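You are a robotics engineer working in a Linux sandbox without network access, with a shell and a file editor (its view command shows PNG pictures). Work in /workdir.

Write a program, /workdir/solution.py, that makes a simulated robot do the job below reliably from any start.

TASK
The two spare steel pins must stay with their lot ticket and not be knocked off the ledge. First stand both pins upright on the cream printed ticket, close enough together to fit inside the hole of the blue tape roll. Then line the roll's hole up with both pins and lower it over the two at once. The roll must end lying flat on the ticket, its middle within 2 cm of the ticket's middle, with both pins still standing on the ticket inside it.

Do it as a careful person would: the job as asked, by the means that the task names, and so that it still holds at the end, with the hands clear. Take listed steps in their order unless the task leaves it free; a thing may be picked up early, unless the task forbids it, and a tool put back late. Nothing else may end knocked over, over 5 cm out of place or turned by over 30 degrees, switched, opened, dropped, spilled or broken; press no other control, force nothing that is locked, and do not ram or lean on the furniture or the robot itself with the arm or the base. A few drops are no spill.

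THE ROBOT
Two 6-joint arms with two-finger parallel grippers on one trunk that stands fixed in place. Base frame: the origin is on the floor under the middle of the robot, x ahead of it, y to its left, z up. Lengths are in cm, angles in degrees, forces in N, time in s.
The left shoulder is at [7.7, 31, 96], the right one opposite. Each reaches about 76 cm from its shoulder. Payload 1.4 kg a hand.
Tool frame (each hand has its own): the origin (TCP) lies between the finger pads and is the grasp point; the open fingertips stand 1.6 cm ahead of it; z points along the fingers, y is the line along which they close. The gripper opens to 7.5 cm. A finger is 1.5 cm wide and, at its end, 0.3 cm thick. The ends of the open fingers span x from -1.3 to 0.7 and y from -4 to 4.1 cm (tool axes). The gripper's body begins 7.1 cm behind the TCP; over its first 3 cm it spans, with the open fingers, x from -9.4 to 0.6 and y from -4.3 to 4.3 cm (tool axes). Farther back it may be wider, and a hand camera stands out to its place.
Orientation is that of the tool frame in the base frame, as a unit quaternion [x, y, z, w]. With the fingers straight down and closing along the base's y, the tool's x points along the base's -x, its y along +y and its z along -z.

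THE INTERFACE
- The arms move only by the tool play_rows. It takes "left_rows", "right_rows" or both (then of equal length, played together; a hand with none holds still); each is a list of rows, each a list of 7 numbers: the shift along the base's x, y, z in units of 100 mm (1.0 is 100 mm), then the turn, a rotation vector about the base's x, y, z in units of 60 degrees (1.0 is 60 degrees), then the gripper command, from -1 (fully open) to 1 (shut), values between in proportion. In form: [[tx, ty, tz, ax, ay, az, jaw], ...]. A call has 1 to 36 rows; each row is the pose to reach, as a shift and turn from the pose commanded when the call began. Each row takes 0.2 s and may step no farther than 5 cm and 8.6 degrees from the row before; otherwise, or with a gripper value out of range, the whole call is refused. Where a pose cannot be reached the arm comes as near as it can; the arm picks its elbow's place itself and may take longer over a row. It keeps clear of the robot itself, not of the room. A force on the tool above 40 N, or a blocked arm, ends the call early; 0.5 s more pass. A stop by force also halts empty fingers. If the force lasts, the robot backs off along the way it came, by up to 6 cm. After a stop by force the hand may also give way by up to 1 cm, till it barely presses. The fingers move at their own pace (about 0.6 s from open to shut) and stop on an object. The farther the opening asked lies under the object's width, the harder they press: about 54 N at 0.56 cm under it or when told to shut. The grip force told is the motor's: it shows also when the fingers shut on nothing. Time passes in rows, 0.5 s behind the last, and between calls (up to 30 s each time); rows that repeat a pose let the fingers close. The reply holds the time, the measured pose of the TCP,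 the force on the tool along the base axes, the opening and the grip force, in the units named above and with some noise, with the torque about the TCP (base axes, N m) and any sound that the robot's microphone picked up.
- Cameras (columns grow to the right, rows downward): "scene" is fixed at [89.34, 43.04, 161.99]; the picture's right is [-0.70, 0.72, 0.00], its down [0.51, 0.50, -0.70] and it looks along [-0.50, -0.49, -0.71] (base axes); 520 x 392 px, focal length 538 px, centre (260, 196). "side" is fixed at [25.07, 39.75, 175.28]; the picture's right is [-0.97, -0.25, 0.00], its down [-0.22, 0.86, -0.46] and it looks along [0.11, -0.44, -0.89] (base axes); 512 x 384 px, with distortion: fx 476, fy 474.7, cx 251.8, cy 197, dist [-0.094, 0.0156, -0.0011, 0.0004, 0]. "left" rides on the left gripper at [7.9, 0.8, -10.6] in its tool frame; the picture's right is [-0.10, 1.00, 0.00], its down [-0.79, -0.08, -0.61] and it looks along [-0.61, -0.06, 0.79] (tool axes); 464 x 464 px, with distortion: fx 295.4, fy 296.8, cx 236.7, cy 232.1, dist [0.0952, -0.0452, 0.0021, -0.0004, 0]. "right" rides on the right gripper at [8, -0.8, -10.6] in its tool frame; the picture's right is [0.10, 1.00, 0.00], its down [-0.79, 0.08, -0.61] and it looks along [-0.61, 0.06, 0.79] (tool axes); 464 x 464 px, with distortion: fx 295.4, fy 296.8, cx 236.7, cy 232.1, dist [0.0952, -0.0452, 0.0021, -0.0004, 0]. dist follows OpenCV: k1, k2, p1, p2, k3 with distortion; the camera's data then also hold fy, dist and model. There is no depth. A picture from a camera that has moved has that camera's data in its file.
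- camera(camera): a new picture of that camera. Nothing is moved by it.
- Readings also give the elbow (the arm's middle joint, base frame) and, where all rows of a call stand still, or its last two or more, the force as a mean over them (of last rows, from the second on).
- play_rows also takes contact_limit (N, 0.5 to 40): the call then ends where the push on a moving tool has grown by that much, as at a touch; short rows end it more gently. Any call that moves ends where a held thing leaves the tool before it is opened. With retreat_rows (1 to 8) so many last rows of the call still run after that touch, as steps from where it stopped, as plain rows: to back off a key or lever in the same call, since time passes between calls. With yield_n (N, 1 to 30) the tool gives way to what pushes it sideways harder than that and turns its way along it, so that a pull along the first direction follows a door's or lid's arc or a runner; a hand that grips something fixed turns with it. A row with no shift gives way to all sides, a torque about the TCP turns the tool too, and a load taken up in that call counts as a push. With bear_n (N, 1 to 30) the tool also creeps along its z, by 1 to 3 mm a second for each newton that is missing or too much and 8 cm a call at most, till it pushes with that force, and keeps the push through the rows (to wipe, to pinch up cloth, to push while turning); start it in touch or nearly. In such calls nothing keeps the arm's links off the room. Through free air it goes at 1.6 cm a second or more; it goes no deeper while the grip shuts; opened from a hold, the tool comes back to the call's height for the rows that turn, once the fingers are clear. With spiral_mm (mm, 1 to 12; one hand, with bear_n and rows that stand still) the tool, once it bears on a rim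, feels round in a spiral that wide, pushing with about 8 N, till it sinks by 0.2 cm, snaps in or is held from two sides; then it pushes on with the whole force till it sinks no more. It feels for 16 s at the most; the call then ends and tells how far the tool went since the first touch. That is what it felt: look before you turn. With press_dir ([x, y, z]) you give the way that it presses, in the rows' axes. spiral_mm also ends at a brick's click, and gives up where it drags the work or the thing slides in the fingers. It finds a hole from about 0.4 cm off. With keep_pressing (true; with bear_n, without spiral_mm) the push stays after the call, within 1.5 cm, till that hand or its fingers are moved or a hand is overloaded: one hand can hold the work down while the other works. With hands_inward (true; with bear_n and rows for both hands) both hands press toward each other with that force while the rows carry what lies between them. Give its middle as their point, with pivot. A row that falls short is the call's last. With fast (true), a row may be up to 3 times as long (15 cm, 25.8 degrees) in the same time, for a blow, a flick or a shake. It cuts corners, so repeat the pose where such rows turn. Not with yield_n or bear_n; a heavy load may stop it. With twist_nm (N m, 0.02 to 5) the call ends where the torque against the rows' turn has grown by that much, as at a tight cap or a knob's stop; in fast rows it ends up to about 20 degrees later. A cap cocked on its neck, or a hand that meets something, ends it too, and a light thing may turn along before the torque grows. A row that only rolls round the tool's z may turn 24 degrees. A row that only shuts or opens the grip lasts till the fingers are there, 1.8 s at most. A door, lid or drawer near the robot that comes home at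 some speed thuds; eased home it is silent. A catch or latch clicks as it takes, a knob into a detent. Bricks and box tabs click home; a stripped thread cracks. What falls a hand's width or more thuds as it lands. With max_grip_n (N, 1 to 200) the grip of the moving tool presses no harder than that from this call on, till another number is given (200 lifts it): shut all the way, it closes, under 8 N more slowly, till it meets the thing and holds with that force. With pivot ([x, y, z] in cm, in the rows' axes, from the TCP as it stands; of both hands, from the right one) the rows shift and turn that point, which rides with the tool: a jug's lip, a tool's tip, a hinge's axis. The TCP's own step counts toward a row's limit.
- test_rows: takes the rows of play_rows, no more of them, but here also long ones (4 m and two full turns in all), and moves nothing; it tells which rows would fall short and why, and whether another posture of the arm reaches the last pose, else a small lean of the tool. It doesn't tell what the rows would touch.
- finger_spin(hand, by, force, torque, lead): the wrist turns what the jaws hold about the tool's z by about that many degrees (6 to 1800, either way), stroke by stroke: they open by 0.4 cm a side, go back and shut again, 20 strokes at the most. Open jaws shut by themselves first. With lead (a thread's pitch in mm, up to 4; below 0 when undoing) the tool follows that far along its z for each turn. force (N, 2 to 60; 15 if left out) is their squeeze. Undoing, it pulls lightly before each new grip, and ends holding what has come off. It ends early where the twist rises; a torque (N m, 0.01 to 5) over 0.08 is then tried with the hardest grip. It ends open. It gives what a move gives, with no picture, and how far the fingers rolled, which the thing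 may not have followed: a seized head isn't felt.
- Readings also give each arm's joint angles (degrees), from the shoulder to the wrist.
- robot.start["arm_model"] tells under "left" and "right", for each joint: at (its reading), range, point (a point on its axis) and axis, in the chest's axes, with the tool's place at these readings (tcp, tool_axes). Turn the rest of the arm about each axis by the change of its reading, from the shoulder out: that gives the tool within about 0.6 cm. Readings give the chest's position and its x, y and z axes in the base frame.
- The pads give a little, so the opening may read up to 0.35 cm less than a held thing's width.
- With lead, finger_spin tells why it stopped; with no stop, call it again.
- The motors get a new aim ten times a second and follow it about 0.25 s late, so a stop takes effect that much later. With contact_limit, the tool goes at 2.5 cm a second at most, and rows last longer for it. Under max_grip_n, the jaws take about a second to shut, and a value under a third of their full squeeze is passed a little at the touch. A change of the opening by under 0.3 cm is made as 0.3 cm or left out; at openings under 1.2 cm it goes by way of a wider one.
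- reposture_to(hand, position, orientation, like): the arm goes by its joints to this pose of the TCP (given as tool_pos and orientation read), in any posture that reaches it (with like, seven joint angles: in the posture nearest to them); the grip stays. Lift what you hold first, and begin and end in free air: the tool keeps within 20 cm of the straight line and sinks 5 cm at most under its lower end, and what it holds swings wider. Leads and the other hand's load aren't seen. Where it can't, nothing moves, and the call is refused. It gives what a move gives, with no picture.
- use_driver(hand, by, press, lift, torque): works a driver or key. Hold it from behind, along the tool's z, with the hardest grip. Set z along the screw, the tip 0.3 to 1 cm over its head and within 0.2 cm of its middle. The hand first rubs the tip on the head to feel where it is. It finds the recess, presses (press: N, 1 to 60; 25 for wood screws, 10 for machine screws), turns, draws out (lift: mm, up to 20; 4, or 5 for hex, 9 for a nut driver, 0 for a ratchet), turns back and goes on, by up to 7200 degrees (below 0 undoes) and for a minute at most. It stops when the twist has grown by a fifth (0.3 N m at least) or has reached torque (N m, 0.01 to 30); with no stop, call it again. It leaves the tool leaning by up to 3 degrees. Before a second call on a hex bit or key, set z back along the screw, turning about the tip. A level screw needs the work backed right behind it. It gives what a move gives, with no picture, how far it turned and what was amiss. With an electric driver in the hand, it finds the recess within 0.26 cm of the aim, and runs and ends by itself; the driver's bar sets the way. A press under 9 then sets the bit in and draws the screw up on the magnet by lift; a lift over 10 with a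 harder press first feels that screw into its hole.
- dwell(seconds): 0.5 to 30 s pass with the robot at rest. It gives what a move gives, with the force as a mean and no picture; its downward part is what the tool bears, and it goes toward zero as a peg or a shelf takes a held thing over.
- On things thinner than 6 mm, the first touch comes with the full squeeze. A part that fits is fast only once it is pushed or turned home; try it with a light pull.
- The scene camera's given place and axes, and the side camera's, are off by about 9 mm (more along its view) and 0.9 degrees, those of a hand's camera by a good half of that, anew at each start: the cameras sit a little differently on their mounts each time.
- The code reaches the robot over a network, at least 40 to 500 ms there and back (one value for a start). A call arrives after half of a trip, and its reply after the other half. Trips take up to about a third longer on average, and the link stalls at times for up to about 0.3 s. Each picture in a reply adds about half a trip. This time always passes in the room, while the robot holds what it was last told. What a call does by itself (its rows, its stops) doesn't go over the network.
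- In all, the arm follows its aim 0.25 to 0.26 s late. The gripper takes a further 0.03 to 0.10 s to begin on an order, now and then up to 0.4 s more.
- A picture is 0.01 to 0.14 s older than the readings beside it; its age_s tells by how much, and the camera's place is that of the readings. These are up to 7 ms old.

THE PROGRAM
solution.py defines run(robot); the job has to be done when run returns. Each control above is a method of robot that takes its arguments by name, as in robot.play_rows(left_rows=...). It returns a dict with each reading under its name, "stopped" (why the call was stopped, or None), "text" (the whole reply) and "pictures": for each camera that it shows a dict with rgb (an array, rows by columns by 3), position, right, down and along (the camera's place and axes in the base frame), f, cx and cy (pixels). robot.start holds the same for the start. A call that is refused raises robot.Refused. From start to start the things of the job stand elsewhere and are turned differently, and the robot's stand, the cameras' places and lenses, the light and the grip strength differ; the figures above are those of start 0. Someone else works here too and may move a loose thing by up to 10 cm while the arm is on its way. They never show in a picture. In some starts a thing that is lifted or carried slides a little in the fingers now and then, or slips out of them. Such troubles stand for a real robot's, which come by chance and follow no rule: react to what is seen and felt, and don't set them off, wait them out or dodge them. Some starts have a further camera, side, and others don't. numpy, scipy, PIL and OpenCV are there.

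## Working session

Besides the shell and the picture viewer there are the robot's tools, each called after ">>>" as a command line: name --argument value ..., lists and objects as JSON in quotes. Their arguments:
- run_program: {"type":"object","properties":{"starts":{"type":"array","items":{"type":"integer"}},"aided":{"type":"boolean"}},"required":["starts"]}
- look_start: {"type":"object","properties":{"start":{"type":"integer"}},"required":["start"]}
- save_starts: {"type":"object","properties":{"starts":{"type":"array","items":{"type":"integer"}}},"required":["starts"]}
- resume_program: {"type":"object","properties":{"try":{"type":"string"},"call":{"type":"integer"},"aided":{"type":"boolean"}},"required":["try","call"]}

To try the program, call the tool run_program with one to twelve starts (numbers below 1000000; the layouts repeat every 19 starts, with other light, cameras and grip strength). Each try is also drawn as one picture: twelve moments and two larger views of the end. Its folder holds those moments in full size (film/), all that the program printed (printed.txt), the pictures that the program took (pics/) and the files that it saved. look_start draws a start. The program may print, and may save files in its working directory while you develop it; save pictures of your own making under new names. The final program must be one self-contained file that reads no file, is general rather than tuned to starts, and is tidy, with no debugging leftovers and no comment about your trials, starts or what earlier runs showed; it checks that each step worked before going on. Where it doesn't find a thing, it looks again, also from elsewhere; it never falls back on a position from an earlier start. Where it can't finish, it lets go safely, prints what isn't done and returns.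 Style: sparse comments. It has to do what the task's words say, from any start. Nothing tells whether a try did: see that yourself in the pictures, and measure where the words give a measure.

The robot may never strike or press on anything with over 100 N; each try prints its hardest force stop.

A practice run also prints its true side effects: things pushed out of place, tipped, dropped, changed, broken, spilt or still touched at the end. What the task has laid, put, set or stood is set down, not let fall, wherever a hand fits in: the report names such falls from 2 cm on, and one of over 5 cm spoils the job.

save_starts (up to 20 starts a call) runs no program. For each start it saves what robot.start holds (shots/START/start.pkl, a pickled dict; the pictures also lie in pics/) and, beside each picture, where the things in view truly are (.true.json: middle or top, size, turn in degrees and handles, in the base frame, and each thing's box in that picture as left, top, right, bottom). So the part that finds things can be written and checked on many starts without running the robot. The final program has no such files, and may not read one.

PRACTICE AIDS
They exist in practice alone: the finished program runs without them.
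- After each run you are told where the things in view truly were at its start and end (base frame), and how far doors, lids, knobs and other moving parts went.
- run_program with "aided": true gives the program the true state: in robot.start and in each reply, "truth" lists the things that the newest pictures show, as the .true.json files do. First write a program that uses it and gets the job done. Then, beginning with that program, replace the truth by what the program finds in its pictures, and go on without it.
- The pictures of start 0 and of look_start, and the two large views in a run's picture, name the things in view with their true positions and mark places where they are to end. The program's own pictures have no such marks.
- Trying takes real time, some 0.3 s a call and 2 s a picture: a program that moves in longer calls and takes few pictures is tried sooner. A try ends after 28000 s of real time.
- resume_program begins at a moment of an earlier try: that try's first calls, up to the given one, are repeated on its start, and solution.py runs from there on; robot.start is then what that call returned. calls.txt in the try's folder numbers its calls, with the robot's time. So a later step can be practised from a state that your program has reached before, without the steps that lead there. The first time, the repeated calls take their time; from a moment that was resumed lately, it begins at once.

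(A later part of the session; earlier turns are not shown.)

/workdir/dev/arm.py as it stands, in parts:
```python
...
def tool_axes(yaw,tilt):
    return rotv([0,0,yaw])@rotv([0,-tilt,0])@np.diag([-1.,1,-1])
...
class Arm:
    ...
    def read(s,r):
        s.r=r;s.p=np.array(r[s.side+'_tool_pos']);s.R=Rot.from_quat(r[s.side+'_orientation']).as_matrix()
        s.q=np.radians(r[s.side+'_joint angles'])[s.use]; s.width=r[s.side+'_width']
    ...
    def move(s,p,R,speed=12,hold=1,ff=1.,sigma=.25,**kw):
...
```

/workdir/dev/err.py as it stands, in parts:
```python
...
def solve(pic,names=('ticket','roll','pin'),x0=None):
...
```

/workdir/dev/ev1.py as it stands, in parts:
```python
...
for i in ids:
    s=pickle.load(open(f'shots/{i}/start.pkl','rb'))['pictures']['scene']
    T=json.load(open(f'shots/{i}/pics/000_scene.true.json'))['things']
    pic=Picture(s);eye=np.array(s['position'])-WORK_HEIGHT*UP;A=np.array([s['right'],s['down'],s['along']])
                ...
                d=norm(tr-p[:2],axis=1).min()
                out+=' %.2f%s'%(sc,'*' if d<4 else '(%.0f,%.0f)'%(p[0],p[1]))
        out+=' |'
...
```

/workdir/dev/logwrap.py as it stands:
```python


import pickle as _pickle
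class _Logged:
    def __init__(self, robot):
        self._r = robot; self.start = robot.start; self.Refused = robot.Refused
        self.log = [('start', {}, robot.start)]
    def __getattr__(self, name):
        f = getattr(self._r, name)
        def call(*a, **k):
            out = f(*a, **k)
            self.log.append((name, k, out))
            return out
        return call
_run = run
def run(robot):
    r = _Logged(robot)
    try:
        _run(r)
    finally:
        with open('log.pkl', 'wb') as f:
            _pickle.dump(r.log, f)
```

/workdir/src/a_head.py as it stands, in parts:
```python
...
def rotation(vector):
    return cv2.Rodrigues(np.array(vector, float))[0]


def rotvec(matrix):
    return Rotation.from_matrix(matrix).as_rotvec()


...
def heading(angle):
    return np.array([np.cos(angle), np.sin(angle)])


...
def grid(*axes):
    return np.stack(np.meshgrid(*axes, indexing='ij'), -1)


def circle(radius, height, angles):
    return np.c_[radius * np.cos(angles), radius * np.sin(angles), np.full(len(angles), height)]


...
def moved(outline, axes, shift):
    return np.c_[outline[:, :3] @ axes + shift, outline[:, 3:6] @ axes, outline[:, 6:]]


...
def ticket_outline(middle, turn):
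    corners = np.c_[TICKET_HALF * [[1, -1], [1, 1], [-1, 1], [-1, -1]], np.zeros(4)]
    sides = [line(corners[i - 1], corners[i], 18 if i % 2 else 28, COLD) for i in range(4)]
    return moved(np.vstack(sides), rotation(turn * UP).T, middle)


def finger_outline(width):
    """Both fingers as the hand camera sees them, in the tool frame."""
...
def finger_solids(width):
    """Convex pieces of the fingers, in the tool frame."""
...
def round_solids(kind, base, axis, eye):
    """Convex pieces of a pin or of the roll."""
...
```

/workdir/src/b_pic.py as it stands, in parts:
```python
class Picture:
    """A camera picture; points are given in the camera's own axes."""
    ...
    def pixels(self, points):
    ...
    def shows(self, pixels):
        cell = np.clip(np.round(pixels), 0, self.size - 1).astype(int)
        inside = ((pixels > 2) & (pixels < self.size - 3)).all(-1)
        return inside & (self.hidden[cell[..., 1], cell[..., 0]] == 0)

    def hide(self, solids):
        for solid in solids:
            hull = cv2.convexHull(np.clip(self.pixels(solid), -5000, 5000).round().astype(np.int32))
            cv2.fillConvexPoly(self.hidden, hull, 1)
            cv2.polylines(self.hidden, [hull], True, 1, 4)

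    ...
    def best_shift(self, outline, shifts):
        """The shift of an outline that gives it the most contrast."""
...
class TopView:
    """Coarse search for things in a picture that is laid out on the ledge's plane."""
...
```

```bash
cd /workdir && python - <<'E'
import pickle,numpy as np
log=pickle.load(open('runs/005_start1/log.pkl','rb'))
s=log[0][2]
print([k for k in s])
print(s['arm_model']['left'])
for n,k,r in log[1:60]:
    if n=='play_rows':
        side='left' if 'left_rows' in k else 'right'
        print(side,len(k[side+'_rows']),r['time_s'],r[side+'_tool_pos'],r[side+'_force'],r[side+'_width'],r['stopped'])
    else: print(n,r.get('tag'),[k for k in r])
import glob
for f in glob.glob('runs/*/log.pkl'):
    for n,k,r in pickle.load(open(f,'rb')):
        if n=='test_rows': print(f,r);break
E
```

```text
['stopped', 'text', 'time_s', 'left_tool_pos', 'left_orientation', 'left_force', 'left_wrist_torque', 'left_width', 'left_gripper_force', 'left_joint angles', 'left_elbow', 'right_tool_pos', 'right_orientation', 'right_force', 'right_wrist_torque', 'right_width', 'right_gripper_force', 'right_joint angles', 'right_elbow', 'chest position', 'chest axes', 'truth', 'pictures', 'arm_model']
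{'at': [-0.27, 7.8, 0.0, 101.68, 70.51, 90.37, -0.64], 'range': [[-148.0, 173.0], [-88.0, 118.0], [0.0, 0.0], [2.0, 175.0], [-88.0, 88.0], [2.0, 178.0], [-118.0, 118.0]], 'point': [[6.0, 30.0, -4.09], [8.0, 30.01, 0.0], [8.0, 30.01, 0.0], [11.58, 30.02, 26.16], [36.68, 30.14, 23.64], [40.63, 30.16, 16.24], [36.68, 30.17, 12.71]], 'axis': [[0.0, 0.0, -1.0], [-0.0047, 1.0, 0.0], [0.0, 0.0, 0.0], [-0.0047, 1.0, 0.0], [-0.0047, 1.0, 0.0], [1.0, 0.0047, 0.0001], [-0.0001, -0.0065, 1.0]], 'slides': [False, False, False, False, False, False, False], 'tcp': [32.28, 30.28, -0.39], 'tool_axes': [[-1.0, 0.0065, 0.0], [0.0065, 1.0, 0.0065], [0.0001, 0.0065, -1.0]]}
left 3 1.2 [32.3, 30.28, 95.63] [-0.1, 0.0, -0.2] 7.49 None
left 4 2.7 [29.91, 38.04, 97.13] [1.8, 0.3, 0.5] 7.49 None
right 3 3.9 [26.59, -6.0, 99.81] [0.3, 0.7, -0.2] 7.49 None
right 11 6.8 [30.06, -37.99, 96.74] [-2.3, 1.3, -0.7] 7.49 None
left 2 7.9 [29.88, 38.05, 97.12] [1.9, 0.0, 1.2] 7.49 None
left 7 9.9 [37.09, 30.96, 86.3] [0.2, 0.6, 1.9] 7.49 None
camera pin hover ['stopped', 'text', 'taken', 'truth', 'pictures', 'tag']
left 2 11.5 [37.07, 31.0, 86.22] [-0.8, 0.5, 1.2] 5.02 None
left 5 13.1 [41.17, 31.2, 82.55] [-4.4, 1.0, 0.5] 5.02 None
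camera pin above ['stopped', 'text', 'taken', 'truth', 'pictures', 'tag']
left 7 15.4 [40.88, 31.07, 78.74] [-0.8, 0.1, 1.3] 5.02 None
left 3 16.7 [40.91, 31.08, 78.57] [-2.6, -1.0, 0.8] 5.02 None
left 3 17.9 [41.08, 31.05, 78.65] [-2.4, -1.2, -0.2] 5.02 None
left 3 19.2 [41.08, 31.07, 78.7] [-0.7, 1.1, -1.7] 5.02 None
camera pin at ['stopped', 'text', 'taken', 'truth', 'pictures', 'tag']
left 2 22.3 [41.09, 31.11, 78.71] [-0.2, 0.4, 0.3] 0.87 None
camera pin shut ['stopped', 'text', 'taken', 'truth', 'pictures', 'tag']
left 10 25.2 [41.26, 31.06, 85.44] [0.1, 1.0, -2.4] 0.87 None
camera pin lifted ['stopped', 'text', 'taken', 'truth', 'pictures', 'tag']
left 9 27.9 [51.13, 25.92, 85.06] [-10.0, 1.5, -1.6] 0.87 None
left 3 29.2 [51.2, 25.91, 85.18] [-3.0, 0.1, 0.0] 0.87 None
left 3 30.5 [51.49, 25.78, 85.3] [1.9, 1.2, -0.2] 0.87 None
left 3 31.7 [51.36, 25.8, 85.31] [0.0, -0.5, -0.6] 0.87 None
camera pin over ['stopped', 'text', 'taken', 'truth', 'pictures', 'tag']
left 8 34.2 [51.26, 25.85, 82.02] [-0.3, 0.7, 1.0] 0.87 None
left 3 35.5 [51.07, 25.81, 81.54] [-8.3, 1.6, 0.2] 0.87 None
left 3 36.8 [51.25, 25.94, 81.65] [-5.3, 0.5, -0.4] 0.87 None
left 3 38.0 [51.52, 25.79, 81.76] [1.4, 1.6, -0.4] 0.87 None
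left 3 39.3 [51.33, 25.87, 81.76] [0.1, -0.8, -0.7] 0.87 None
camera pin lower ['stopped', 'text', 'taken', 'truth', 'pictures', 'tag']
left 9 42.0 [51.23, 25.82, 79.08] [-0.1, -0.4, 1.9] 0.87 None
left 3 43.3 [51.11, 25.85, 78.81] [-5.6, 0.0, 0.9] 0.87 None
camera pin down ['stopped', 'text', 'taken', 'truth', 'pictures', 'tag']
left 2 45.2 [51.12, 25.9, 78.84] [0.1, -0.1, -0.7] 1.9 None
camera pin open ['stopped', 'text', 'taken', 'truth', 'pictures', 'tag']
left 8 47.7 [51.5, 25.81, 83.43] [0.7, -0.3, -2.7] 1.9 None
left 2 49.2 [51.51, 25.8, 83.55] [1.2, 0.3, -1.7] 7.49 None
left 5 50.9 [47.52, 26.21, 86.47] [4.1, -1.1, -0.2] 7.49 None
camera pin after ['stopped', 'text', 'taken', 'truth', 'pictures', 'tag']
left 3 52.4 [47.44, 26.17, 87.98] [0.4, -0.2, -2.0] 7.49 None
left 8 54.6 [29.95, 38.04, 97.09] [3.2, -0.5, 1.6] 7.49 None
left 2 55.7 [29.95, 38.03, 97.08] [3.1, 0.1, 1.4] 7.49 None
left 18 60.0 [45.9, -1.33, 86.37] [-5.0, 5.1, -0.8] 7.49 None
camera pin hover ['stopped', 'text', 'taken', 'truth', 'pictures', 'tag']
left 2 62.3 [45.87, -1.33, 86.16] [-1.1, 2.0, -0.1] 4.98 None
left 5 63.9 [49.17, -4.04, 82.79] [-6.2, 4.6, 0.3] 4.98 None
camera pin above ['stopped', 'text', 'taken', 'truth', 'pictures', 'tag']
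left 7 66.2 [49.07, -3.89, 78.74] [0.0, -0.2, 1.5] 4.98 None
camera pin at ['stopped', 'text', 'taken', 'truth', 'pictures', 'tag']
left 2 69.3 [48.88, -3.84, 78.4] [-3.3, 2.2, 1.4] 0.87 None
camera pin shut ['stopped', 'text', 'taken', 'truth', 'pictures', 'tag']
left 10 72.3 [49.02, -3.69, 84.95] [-0.5, -0.3, -1.9] 0.87 None
camera pin lifted ['stopped', 'text', 'taken', 'truth', 'pictures', 'tag']
left 20 77.2 [54.2, 25.56, 85.14] [-3.9, -0.1, -1.5] 0.87 None
left 3 78.4 [54.62, 25.55, 85.43] [-5.0, -0.7, -0.7] 0.87 None
left 3 79.7 [54.68, 25.53, 85.42] [2.0, -1.1, 0.1] 0.87 None
left 3 81.0 [54.49, 25.55, 85.29] [0.5, -0.2, 0.6] 0.87 None
camera pin over ['stopped', 'text', 'taken', 'truth', 'pictures', 'tag']
left 8 83.5 [54.25, 25.64, 81.44] [-0.3, -0.2, 1.1] 0.87 None
```

```bash
cd /workdir && cat > dev/exp6.py <<'E'
def run(robot):
    np.set_printoptions(precision=2,suppress=True,linewidth=200,floatmode='fixed',sign=' ')
    b=Arm(robot,'left'); b.move(np.array([30,38,97.]),tool_axes(0,.2),speed=25)
    a=Arm(robot,'right')
    out=[]
    for xy,th in (((42,-12),.4),((58,-10),.5)):
        d=np.array(xy)-a.pt[0][:2];R=tool_axes(np.arctan2(d[1],d[0]),th)
        for ff in (1.,0.):
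            for tgt in ((*xy,88.),(*xy,84.5),(xy[0]-1,xy[1]+6,84.5),(xy[0]-1,xy[1]+6,88.)):
                p=np.array(tgt,float)
                a.move(p,R,speed=5,ff=ff); s=str(a.p-p); t0=a.r['time_s']
                for k in (.5,2,6):
                    a.read(robot.dwell(seconds=k)); s+=' %.1f '%(a.r['time_s']-t0)+str(a.p-p)
                print(ff,s,'cmd',a.cp-p)
    r=robot.test_rows(right_rows=[[-1,0,0,0,0,0,-1],[-4,0,0,0,0,0,-1],[2,0,0,0,0,0,-1]])
    print({k:v for k,v in r.items() if k!='text'},r['text'])
E
cat dev/arm.py dev/exp6.py dev/logwrap.py > solution.py
```

```text
(no output)
```

>>> run_program --starts '[1]'

```text
start 1: the program ran to its end; ended at 216 s after 66 calls; force stops 0; side effects: none; picture: runs/007_start1/film.png
truly, at the start (base frame, cm): spare jack pin middle [41.1, 31.1, 77.7], turned 89.0 degrees; lot ticket middle [52.9, 25.7, 75.5], turned -165.0 degrees; spare jack pin middle [49.1, -3.9, 77.7], turned -19.0 degrees; masking tape middle [57.3, -19.9, 76.7], turned -48.0 degrees
truly, at the end (base frame, cm): spare jack pin middle [41.1, 31.1, 77.7], turned 89.0 degrees; lot ticket middle [52.9, 25.7, 75.5], turned -165.0 degrees; spare jack pin middle [49.1, -3.9, 77.7], turned -19.0 degrees; masking tape middle [57.3, -19.9, 76.7], turned -48.0 degrees; left-foot lasted shoe middle [98.4, 3.0, 78.2], turned -164.0 degrees
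1.0 [-0.18  0.01 -0.40] 1.1 [-0.17  0.01 -0.40] 3.7 [-0.18  0.00 -0.41] 10.4 [-0.18 -0.02 -0.43] cmd [-0.16 -0.17 -0.68]
1.0 [ 0.16  0.04  0.34] 1.1 [ 0.16  0.03  0.33] 3.8 [ 0.14  0.03  0.23] 10.5 [ 0.11  0.00  0.19] cmd [-0.06 -0.19 -0.32]
1.0 [-0.09  0.01 -0.08] 1.2 [-0.09  0.01 -0.07] 3.8 [-0.08  0.03 -0.07] 10.5 [-0.06  0.07 -0.06] cmd [-0.03  0.09 -0.18]
1.0 [ 0.01 -0.04  0.01] 1.1 [ 0.02 -0.04  0.02] 3.8 [ 0.03 -0.03  0.04] 10.4 [ 0.06 -0.02  0.09] cmd [ 0.24  0.07  0.84]
0.0 [ 0.02  0.08  0.11] 1.2 [ 0.02  0.08  0.11] 3.8 [ 0.02  0.07  0.11] 10.5 [ 0.02  0.04  0.12] cmd [ 0.12  0.06  0.50]
0.0 [ 0.26  0.19  0.79] 1.1 [ 0.26  0.19  0.78] 3.8 [ 0.25  0.18  0.76] 10.4 [ 0.23  0.17  0.73] cmd [ 0.08  0.02  0.30]
0.0 [-0.05 -0.18 -0.07] 1.2 [-0.05 -0.17 -0.07] 3.8 [-0.04 -0.15 -0.06] 10.5 [-0.04 -0.10 -0.05] cmd [-0.10 -0.10 -0.29]
0.0 [-0.26 -0.23 -0.99] 1.2 [-0.26 -0.23 -0.99] 3.8 [-0.25 -0.21 -0.96] 10.5 [-0.23 -0.17 -0.91] cmd [-0.05 -0.00 -0.19]
1.0 [-0.16  0.07 -0.05] 1.1 [-0.15  0.06 -0.05] 3.8 [-0.14  0.05 -0.05] 10.4 [-0.10  0.03 -0.06] cmd [ 0.02 -0.16 -0.42]
1.0 [ 0.14  0.00  0.05] 1.2 [ 0.14 -0.01  0.04] 3.8 [ 0.13 -0.02  0.01] 10.5 [ 0.12 -0.05 -0.05] cmd [-0.04 -0.30 -0.84]
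1.0 [-0.01 -0.06  0.08] 1.1 [-0.01 -0.05  0.08] 3.8 [-0.01 -0.04  0.09] 10.4 [ 0.00  0.00  0.07] cmd [-0.15  0.10 -0.37]
1.0 [-0.04 -0.07 -0.14] 1.2 [-0.04 -0.06 -0.14] 3.8 [-0.04 -0.05 -0.13] 10.5 [-0.04 -0.02 -0.10] cmd [-0.07  0.10 -0.02]
0.0 [-0.25  0.21 -0.80] 1.2 [-0.25  0.20 -0.79] 3.8 [-0.25  0.18 -0.79] 10.5 [-0.22  0.16 -0.77] cmd [-0.02  0.08  0.05]
0.0 [-0.03 -0.01 -0.05] 1.1 [-0.03 -0.01 -0.05] 3.8 [-0.03 -0.03 -0.05] 10.4 [-0.07 -0.07 -0.04] cmd [ 0.16 -0.06  0.69]
0.0 [ 0.29 -0.09  0.98] 1.1 [ 0.29 -0.08  0.98] 3.8 [ 0.29 -0.06  0.98] 10.5 [ 0.28 -0.03  1.00] cmd [ 0.16  0.00  0.48]
0.0 [ 0.01 -0.04 -0.15] 1.2 [ 0.01 -0.04 -0.14] 3.8 [ 0.01 -0.02 -0.14] 10.5 [ 0.01  0.01 -0.14] cmd [-0.11  0.03 -0.44]
{'stopped': None, 'right hand would fall short': "row 2, 3 (row 2: the arm would meet the robot's body; short by 1.0 cm and 0.0 degrees; no clear posture reaches the last pose from here)", 'pictures': {}} right hand would fall short: row 2, 3 (row 2: the arm would meet the robot's body; short by 1.0 cm and 0.0 degrees; no clear posture reaches the last pose from here)
```

```bash
cd /workdir && cat > src/c_cam.py <<'E'


LYING_SLOPE = np.arctan2(HEAD_R - SHANK_R, SHOULDER_H - HEAD_H)


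class Thing:
    """A pin, the roll or the ticket on the ledge; place is x, y and turn."""

    def __init__(self, kind, place, lying=False):
        self.kind, self.place, self.lying = kind, np.array(place, float), lying

    @property
    def xy(self):
        return self.place[:2]

    def pose(self, place=None):
        """Middle of its foot, and its axis."""
        place = self.place if place is None else place
        if not self.lying:
            return np.r_[place[:2], 0], UP
        axis = np.r_[np.cos(LYING_SLOPE) * heading(place[2]), -np.sin(LYING_SLOPE)]
        return np.r_[place[:2], HEAD_R * np.cos(LYING_SLOPE)] - HEAD_H * axis, axis

    def outline(self, place, eye):
        if self.kind == 'ticket':
            return ticket_outline(np.r_[place[:2], 0], place[2])
        return OUTLINES[self.kind](*self.pose(place), eye)


OUTLINES = {'pin': pin_outline, 'roll': roll_outline}


class Held:
    """What the fingers hold: its foot and axis in the tool frame."""

    def __init__(self, kind, base, axis):
        self.kind, self.base, self.axis = kind, base, axis


def seen_from(outline, eye, axes):
    return moved(outline, axes.T, -axes @ eye)


def in_tool_frame(arm_position, arm_axes, shot):
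    axes = Rotation.from_matrix([shot['right'], shot['down'], shot['along']]).as_matrix()
    return (shot['position'] - arm_position) @ arm_axes, axes @ arm_axes


class HandCamera:
    """Sees things relative to the fingers, and learns how far the arm's readings are off.

    Its state is the ledge's height in the arm's readings and the hand's unread lean about x and y.
    """

    LOOSEST = np.array([1.2, 3 * DEG, 3 * DEG]) ** 2

    def __init__(self, position, frame, shot):
        self.told = self.mount = in_tool_frame(position, frame, shot)
        self.mount_quality = 0
        self.state = np.array([WORK_HEIGHT, 0, 0])
        self.spread = np.diag(self.LOOSEST)
        self.position, self.frame = position, frame

    def take(self, shot, width):
        eye, axes = in_tool_frame(np.zeros(3), np.eye(3), shot)
        frame = axes.T @ self.told[1]
        position = eye - frame @ self.told[0]
        way = norm(position - self.position) + 15 * norm(rotvec(frame @ self.frame.T))
        drift = np.array([.04 + .025 * way, *[(.15 + .1 * way) * DEG] * 2]) ** 2
        self.spread = self.spread + np.diag(np.clip(self.LOOSEST - np.diag(self.spread), 0, drift))
        self.position, self.frame = position, frame
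        self.picture = Picture(shot)
        if width > 4 and self.mount_quality < .85:
            self.find_mount(width)
        eye, axes = self.mount
        self.picture.hide([(solid - eye) @ axes.T for solid in finger_solids(width)])
        self.picture.hidden[int(.75 * self.picture.size[1]):] = 1

    def find_mount(self, width):
        eye, axes = self.told
        fingers = finger_outline(width)

        def model(x):
            return seen_from(fingers, eye + x[:3], axes @ rotation(x[3:]))

        sideways = np.arange(-1.3, 1.31, .1)
        shift = self.picture.best_shift(model(np.zeros(6)),
                                        grid(sideways, sideways, np.arange(-2.4, 2.5, .3)).reshape(-1, 3))
        x, _, _, quality = self.picture.fit(model, np.zeros(6), np.diag(np.repeat([.6, .006], 3) ** 2),
                                            (4, 3, 2, 2), np.r_[-shift @ axes, 0, 0, 0])
        if quality > max(self.mount_quality, .4):
            self.mount, self.mount_quality = (eye + x[:3], axes @ rotation(x[3:])), quality

    def tool(self, state=None):
        """True place and axes of the tool when the picture was taken."""
        state = self.state if state is None else state
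        return self.position - state[0] * UP, rotation([*state[1:3], 0]) @ self.frame

    def view(self, state=None):
        position, frame = self.tool(state)
        return position + frame @ self.mount[0], self.mount[1] @ frame.T

    def measure_held(self, held):
        """Follow a held thing as it slides between the pads, then blank it out."""
        eye, axes = self.mount

        def pose(x):
            turn = rotation(x[3:])
            return turn @ held.base + x[:3], turn @ held.axis

        def model(x):
            return seen_from(OUTLINES[held.kind](*pose(x), eye), eye, axes)

        slides = np.arange(-1.5, 1.51, .15)
        slides = grid(slides, [-.15, 0, .15], slides).reshape(-1, 3)
        shift = self.picture.best_shift(model(np.zeros(6))[::2], slides @ axes.T) @ axes
        spread = np.diag(np.array([.4, .15, .4, .03, .1, .03]) ** 2)
        fits = [self.picture.fit(model, np.zeros(6), spread, (8, 6, 4, 3, 2, 2), np.r_[start, 0, 0, 0])
                for start in (np.zeros(3), shift)]
        x, _, _, quality = max(fits, key=lambda fit: fit[3])
        if quality > .45:
            held.base, held.axis = pose(x)
        self.picture.hide([(solid - eye) @ axes.T for solid in round_solids(held.kind, held.base, held.axis, eye)])
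        return quality

    def try_thing(self, thing, slack):
        def model(x):
            eye, axes = self.view(x[:3])
            return seen_from(thing.outline(x[3:], eye), eye, axes)

        prior = np.r_[self.state, thing.place]
        if self.picture.shows(self.picture.pixels(model(prior)[:, :3])).mean() < .1:
            return None
        spread = np.diag(np.r_[0, 0, 0, slack, slack, .08 * slack] ** 2)
        spread[:3, :3] = self.spread
        reaches = (5, 4, 3, 2, 2) if thing.kind == 'pin' else (12, 9, 6, 4, 3, 2, 2)
        x, covariance, seen, quality = self.picture.fit(model, prior, spread, reaches)
        change = x[:3] - self.state
        self.trace.append((thing.kind, slack, x, seen, quality, change @ np.linalg.solve(self.spread, change), self.picture.last))  # DEV
        least_seen = .55 if thing.kind == 'pin' else .3 if slack > 1 else .12
        if seen < least_seen or quality < .55 or change @ np.linalg.solve(self.spread, change) > 30:
            return None
        return quality * seen ** .2, x, covariance, thing

    def find(self, expected, within):
        """Things in the last picture, searched for everywhere and where they are expected."""
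        self.trace = []  # DEV
        found, offset = [], np.zeros(3)
        for kind, most in (('roll', 1), ('ticket', 1), ('pin', 2)):
            top = TopView(self.picture, *self.view(), within)
            search = {'roll': top.rolls, 'ticket': top.tickets, 'pin': top.pins}[kind]
            seeds = [(Thing(kind, place), 3) for _, place in search()]
            seeds += [(Thing(kind, t.place + offset, t.lying), .6) for t in expected if t.kind == kind]
            for _ in range(most):
                fits = [fit for fit in (self.try_thing(*seed) for seed in seeds) if fit]
                if not fits:
                    break
                _, x, covariance, seed = max(fits, key=lambda fit: fit[0])
                self.state, self.spread = x[:3], covariance[:3, :3]
                thing = Thing(kind, x[3:], seed.lying)
                found.append((thing, self.state, covariance[3:, :3] @ np.linalg.inv(self.spread)))
                for known in expected:
                    if kind == known.kind == 'ticket':
                        offset = np.r_[thing.xy - known.xy, 0]
                if kind != 'ticket':
                    eye, axes = self.view()
                    self.picture.hide([(s - eye) @ axes.T for s in round_solids(kind, *thing.pose(), eye)])
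        for thing, state, coupling in found:
            thing.place += coupling @ (self.state - state)
        return [thing for thing, _, _ in found]
E
cat > dev/lib.py <<'E'
import sys,pickle,json,time,glob,os
exec(''.join(open(f).read() for f in sorted(glob.glob('src/*.py'))))
np.set_printoptions(precision=2,suppress=True,linewidth=220,floatmode='fixed',sign=' ')
def newcam(st,side):
    return HandCamera(np.array(st[side+'_tool_pos']),Rotation.from_quat(st[side+'_orientation']).as_matrix(),st['pictures'][side])
def draw(rgb,lasts,scale=2):
    im=cv2.resize(rgb,None,fx=scale,fy=scale,interpolation=cv2.INTER_CUBIC).copy()
    for uv,n,off,w,res,seen in lasts:
        for p,ww,r,s in zip(uv,w,res,seen):
            if s: cv2.circle(im,tuple(np.round((p+.5)*scale-.5).astype(int).tolist()),1,(0,255,0) if ww>.3 and abs(r)<1 else (255,0,0),-1)
    return im
def sheet(T,cols,out='view/a.png'):
    T=T+[T[0]*0]*(-len(T)%cols)
    cv2.imwrite(out,np.vstack([np.hstack(T[i:i+cols]) for i in range(0,len(T),cols)])[...,::-1])
NAME={'pin':'pin','roll':'tape','ticket':'ticket'}
E
cat > dev/ev2.py <<'E'
exec(open('dev/lib.py').read())
for i in range(20):
    st=pickle.load(open(f'shots/{i}/start.pkl','rb'))
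    T=json.load(open(f'shots/{i}/pics/000_scene.true.json'))['things']
    for side in ('left','right'):
        cam=newcam(st,side);cam.take(st['pictures'][side],7.49);t0=time.time()
        F=cam.find([],50);t0=time.time()-t0
        V=json.load(open(f'shots/{i}/pics/000_{side}.true.json'))['things']
        s='%2d %s mq%.2f %s true:%s |'%(i,side[0],cam.mount_quality,np.r_[cam.state[0],cam.state[1:]/DEG].round(1),''.join(k[0] for k in NAME for t in V if NAME[k] in t['name']))
        for k,sl,x,seen,q,m,_ in cam.trace:
            d=min(norm(np.array(t['centre'][:2])-x[3:5]) for t in T if NAME[k] in t['name'])
            if q>.42 and seen>.3 and (d>3 or q<.75): s+=' %s%s q%.2f s%.2f'%(k[0],'*' if d<3 else '(%.0f,%.0f)'%tuple(x[3:5]),q,seen)
        print(s,'| found',''.join(f.kind[0] for f in F))
print(t0)
E
python dev/ev2.py
```

```text
 0 l mq0.96 [ 75.50   0.00   0.00] true:pprt | | found 
 0 r mq1.00 [76.00 -0.50 -0.60] true:pprt | r* q0.75 s0.80 p(31,9) q0.55 s0.80 p(33,-20) q0.52 s1.00 p(31,10) q0.54 s0.80 | found rtpp
 1 l mq1.00 [76.00 -0.30 -2.40] true:pprt | t(28,47) q0.68 s0.40 p(30,41) q0.53 s1.00 p(30,41) q0.51 s1.00 | found tp
 1 r mq1.00 [75.50 -0.90 -0.00] true:pprt | p(27,18) q0.47 s0.88 | found p
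 2 l mq0.98 [ 75.50   0.00   0.00] true:pprt | t(42,62) q0.47 s0.76 p(28,47) q0.43 s1.00 | found 
 2 r mq0.99 [75.30 -1.50  1.20] true:pprt | | found rp
 3 l mq0.90 [ 75.50   0.00   0.00] true:pprt | | found 
 3 r mq0.99 [74.10 -2.10  2.00] true:pprt | p* q0.43 s1.00 | found rt
 4 l mq1.00 [ 75.10   1.20   2.30] true:pprt | t(27,37) q0.61 s0.32 | found rtp
 4 r mq0.99 [74.80 -1.30 -3.70] true:pprt | p* q0.71 s1.00 p* q0.71 s1.00 | found rtpp
 5 l mq0.99 [ 75.10   1.40   1.00] true:pprt | t(28,-13) q0.57 s0.33 t(29,34) q0.47 s0.59 p(30,27) q0.47 s1.00 p(57,6) q0.44 s1.00 p(56,7) q0.42 s1.00 | found tp
 5 r mq0.99 [74.70 -2.10  1.30] true:pprt | t(23,17) q0.45 s0.39 | found rpp
 6 l mq0.99 [ 75.50   2.00   2.10] true:pprt | t(28,-2) q0.44 s0.39 t(29,40) q0.47 s0.42 t* q0.55 s0.66 p(33,1) q0.52 s1.00 p(35,33) q0.45 s1.00 | found p
 6 r mq1.00 [74.90 -2.00  2.70] true:pprt | t* q0.55 s0.41 | found rp
 7 l mq0.98 [ 75.50   0.00   0.00] true:pprt | t(37,63) q0.46 s0.71 | found 
 7 r mq0.96 [74.80 -0.20  1.80] true:pprt | | found rpp
 8 l mq0.97 [ 75.80   1.60   0.40] true:pprt | p(29,-4) q0.43 s1.00 p(28,25) q0.51 s1.00 p(29,-3) q0.44 s1.00 p(28,25) q0.55 s1.00 | found tpp
 8 r mq0.99 [74.70  0.80 -1.70] true:pprt | t(47,14) q0.97 s0.77 t(24,-29) q0.46 s0.42 | found rtpp
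 9 l mq0.99 [75.80  0.30 -2.90] true:pprt | p(29,32) q0.42 s1.00 p(29,32) q0.43 s1.00 | found tpp
 9 r mq1.00 [ 75.20   0.10   1.70] true:pprt | t(53,13) q0.57 s0.59 p(28,9) q0.47 s1.00 p(29,9) q0.42 s1.00 | found rtpp
10 l mq0.85 [ 75.50   0.00   0.00] true:pprt | t(49,21) q0.44 s0.54 p(31,50) q0.49 s1.00 | found 
10 r mq1.00 [74.40 -1.60  1.50] true:pprt | p(37,-28) q0.52 s1.00 p(36,-6) q0.45 s1.00 | found rt
11 l mq1.00 [75.70  1.40 -1.10] true:pprt | t(27,-1) q0.48 s0.33 p(31,33) q0.46 s1.00 p(30,33) q0.49 s1.00 | found tp
11 r mq1.00 [ 74.50   0.20   1.40] true:pprt | p(26,16) q0.47 s0.79 p(33,-17) q0.42 s1.00 | found r
12 l mq0.99 [74.80 -1.20 -3.80] true:pprt | t(24,35) q0.56 s0.30 p(55,15) q0.43 s1.00 | found rtp
12 r mq0.99 [75.10  0.90 -1.70] true:pprt | t(54,23) q0.43 s0.99 t(29,-24) q0.68 s0.45 p(54,16) q0.42 s1.00 p(30,12) q0.54 s0.65 p(35,-23) q0.47 s1.00 | found rtpp
13 l mq0.99 [75.90  2.00 -0.10] true:pprt | t(28,30) q0.43 s0.37 p(32,-4) q0.60 s1.00 p(32,-4) q0.59 s1.00 | found tpp
13 r mq1.00 [75.30 -0.20  0.80] true:pprt | t(47,-32) q0.53 s0.41 p(34,2) q0.44 s0.52 p(34,2) q0.44 s0.52 | found rtp
14 l mq0.94 [ 75.50   0.00   0.00] true:pprt | | found 
14 r mq0.94 [75.40 -0.10 -1.60] true:pprt | t(28,-27) q0.62 s0.45 t(36,10) q0.47 s0.74 p(30,-21) q0.43 s1.00 p(43,8) q0.52 s1.00 p(30,-21) q0.43 s1.00 p(43,8) q0.51 s1.00 | found rtp
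15 l mq0.95 [75.60 -0.20 -0.20] true:pprt | | found p
15 r mq0.96 [74.60 -1.00 -1.70] true:pprt | p* q0.61 s1.00 | found rtp
16 l mq0.94 [ 75.50   0.00   0.00] true:pprt | | found 
16 r mq1.00 [75.00  1.30 -2.40] true:pprt | t(26,-21) q0.61 s0.50 t(25,-24) q0.49 s0.45 | found rtp
17 l mq0.99 [75.30 -2.00 -0.20] true:pprt | t(28,41) q0.54 s0.36 t(25,-2) q0.51 s0.36 p(32,33) q0.48 s1.00 p(32,33) q0.49 s1.00 | found rtpp
17 r mq1.00 [75.10 -0.80 -0.20] true:pprt | t(25,-27) q0.57 s0.35 t(22,19) q0.50 s0.32 t(22,-23) q0.45 s0.42 p(27,13) q0.49 s1.00 p(27,-16) q0.43 s1.00 p(27,13) q0.46 s1.00 p(27,-16) q0.42 s1.00 | found rtpp
18 l mq0.98 [75.70  0.90 -2.20] true:pprt | p(28,34) q0.53 s1.00 p(28,34) q0.50 s1.00 | found tpp
18 r mq0.99 [75.10 -1.80 -1.70] true:pprt | t(23,-24) q0.63 s0.43 p(24,12) q0.51 s0.79 p(25,-18) q0.45 s1.00 p(27,-21) q0.47 s1.00 p(44,17) q0.49 s1.00 p(24,12) q0.48 s0.78 p(25,-18) q0.48 s1.00 p(44,17) q0.53 s1.00 | found rtp
19 l mq0.82 [ 75.50   0.00   0.00] true:pprt | | found 
19 r mq1.00 [75.20 -1.60  0.20] true:pprt | | found rtp
1.4664101600646973
```

```bash
cd /workdir && cat > dev/ev3.py <<'E'
exec(open('dev/lib.py').read())
T=[]
for i,side,kind,xy in [(0,'right','pin',(31,9)),(13,'left','pin',(32,-4)),(8,'left','pin',(28,25)),(14,'right','pin',(43,8)),(3,'right','pin',(38,-18)),(15,'right','pin',(39,20)),(1,'left','ticket',(28,47)),(12,'right','ticket',(29,-24)),(6,'left','ticket',(52,14)),(9,'right','ticket',(53,13)),(6,'right','ticket',(52,14)),(0,'right','roll',(61,-19))]:
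    st=pickle.load(open(f'shots/{i}/start.pkl','rb'))
    cam=newcam(st,side);cam.take(st['pictures'][side],7.49);F=cam.find([],50)
    c=[t for t in cam.trace if t[0]==kind and norm(t[2][3:5]-xy)<4.5]
    b=max(c,key=lambda t:t[4]);im=draw(st['pictures'][side]['rgb'],[b[-1]],1)[:360]
    cv2.putText(im,'%d %s %.2f'%(i,kind,b[4]),(5,20),0,.6,(255,255,0),1);T.append(im)
sheet(T,4)
E
python dev/ev3.py
```

```text
Traceback (most recent call last):
  File "/workdir/dev/ev3.py", line 7, in <module>
    b=max(c,key=lambda t:t[4]);im=draw(st['pictures'][side]['rgb'],[b[-1]],1)[:360]
ValueError: max() iterable argument is empty
```

View /workdir/view/a.png

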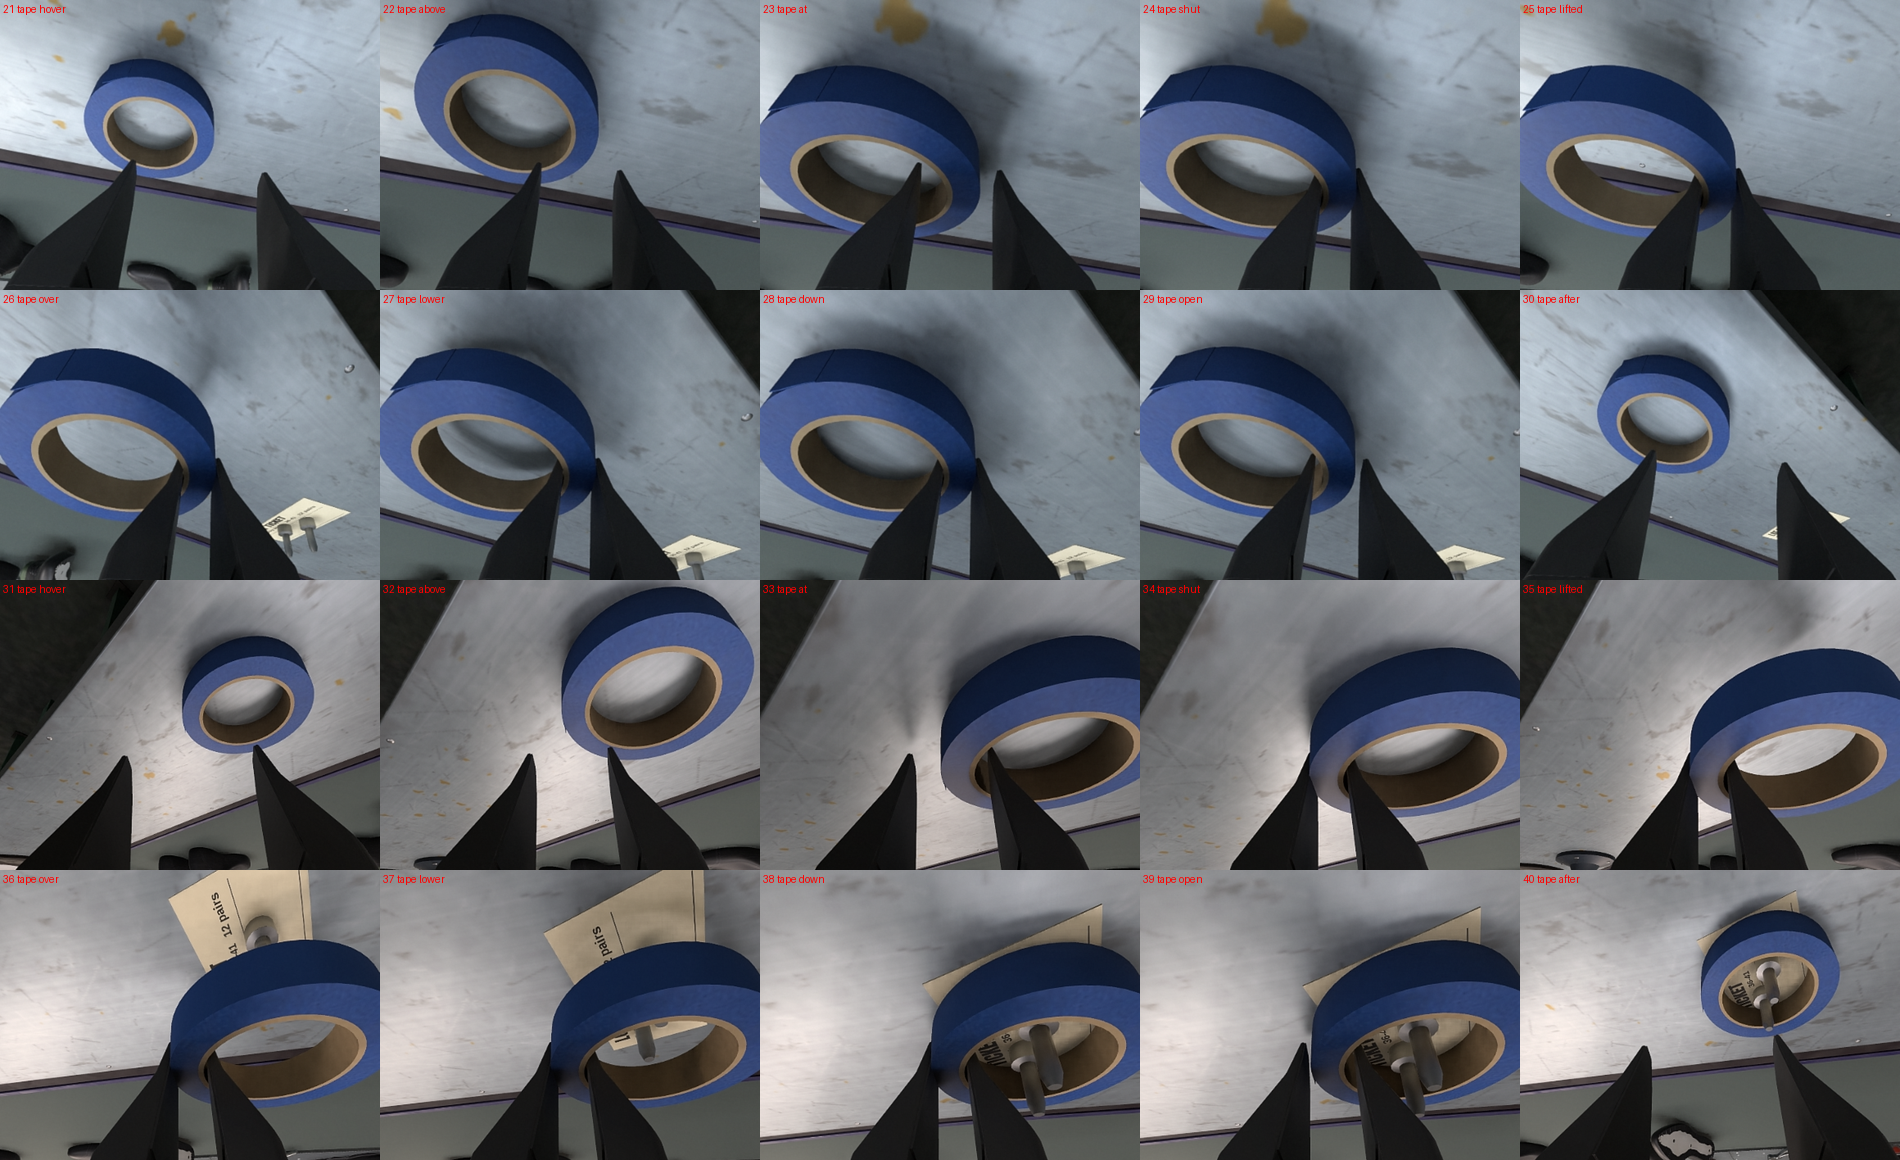

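```bash
cd /workdir && sed -i 's/^    b=max(c/    if not c: continue\n    b=max(c/' dev/ev3.py && sed -i "s/(3,'right','pin',(38,-18))/(3,'right','pin',(37,12))/;s/(15,'right','pin',(39,20))/(15,'right','pin',(42,-17))/" dev/ev3.py && python dev/ev3.py && echo ok
```

```text
ok
```

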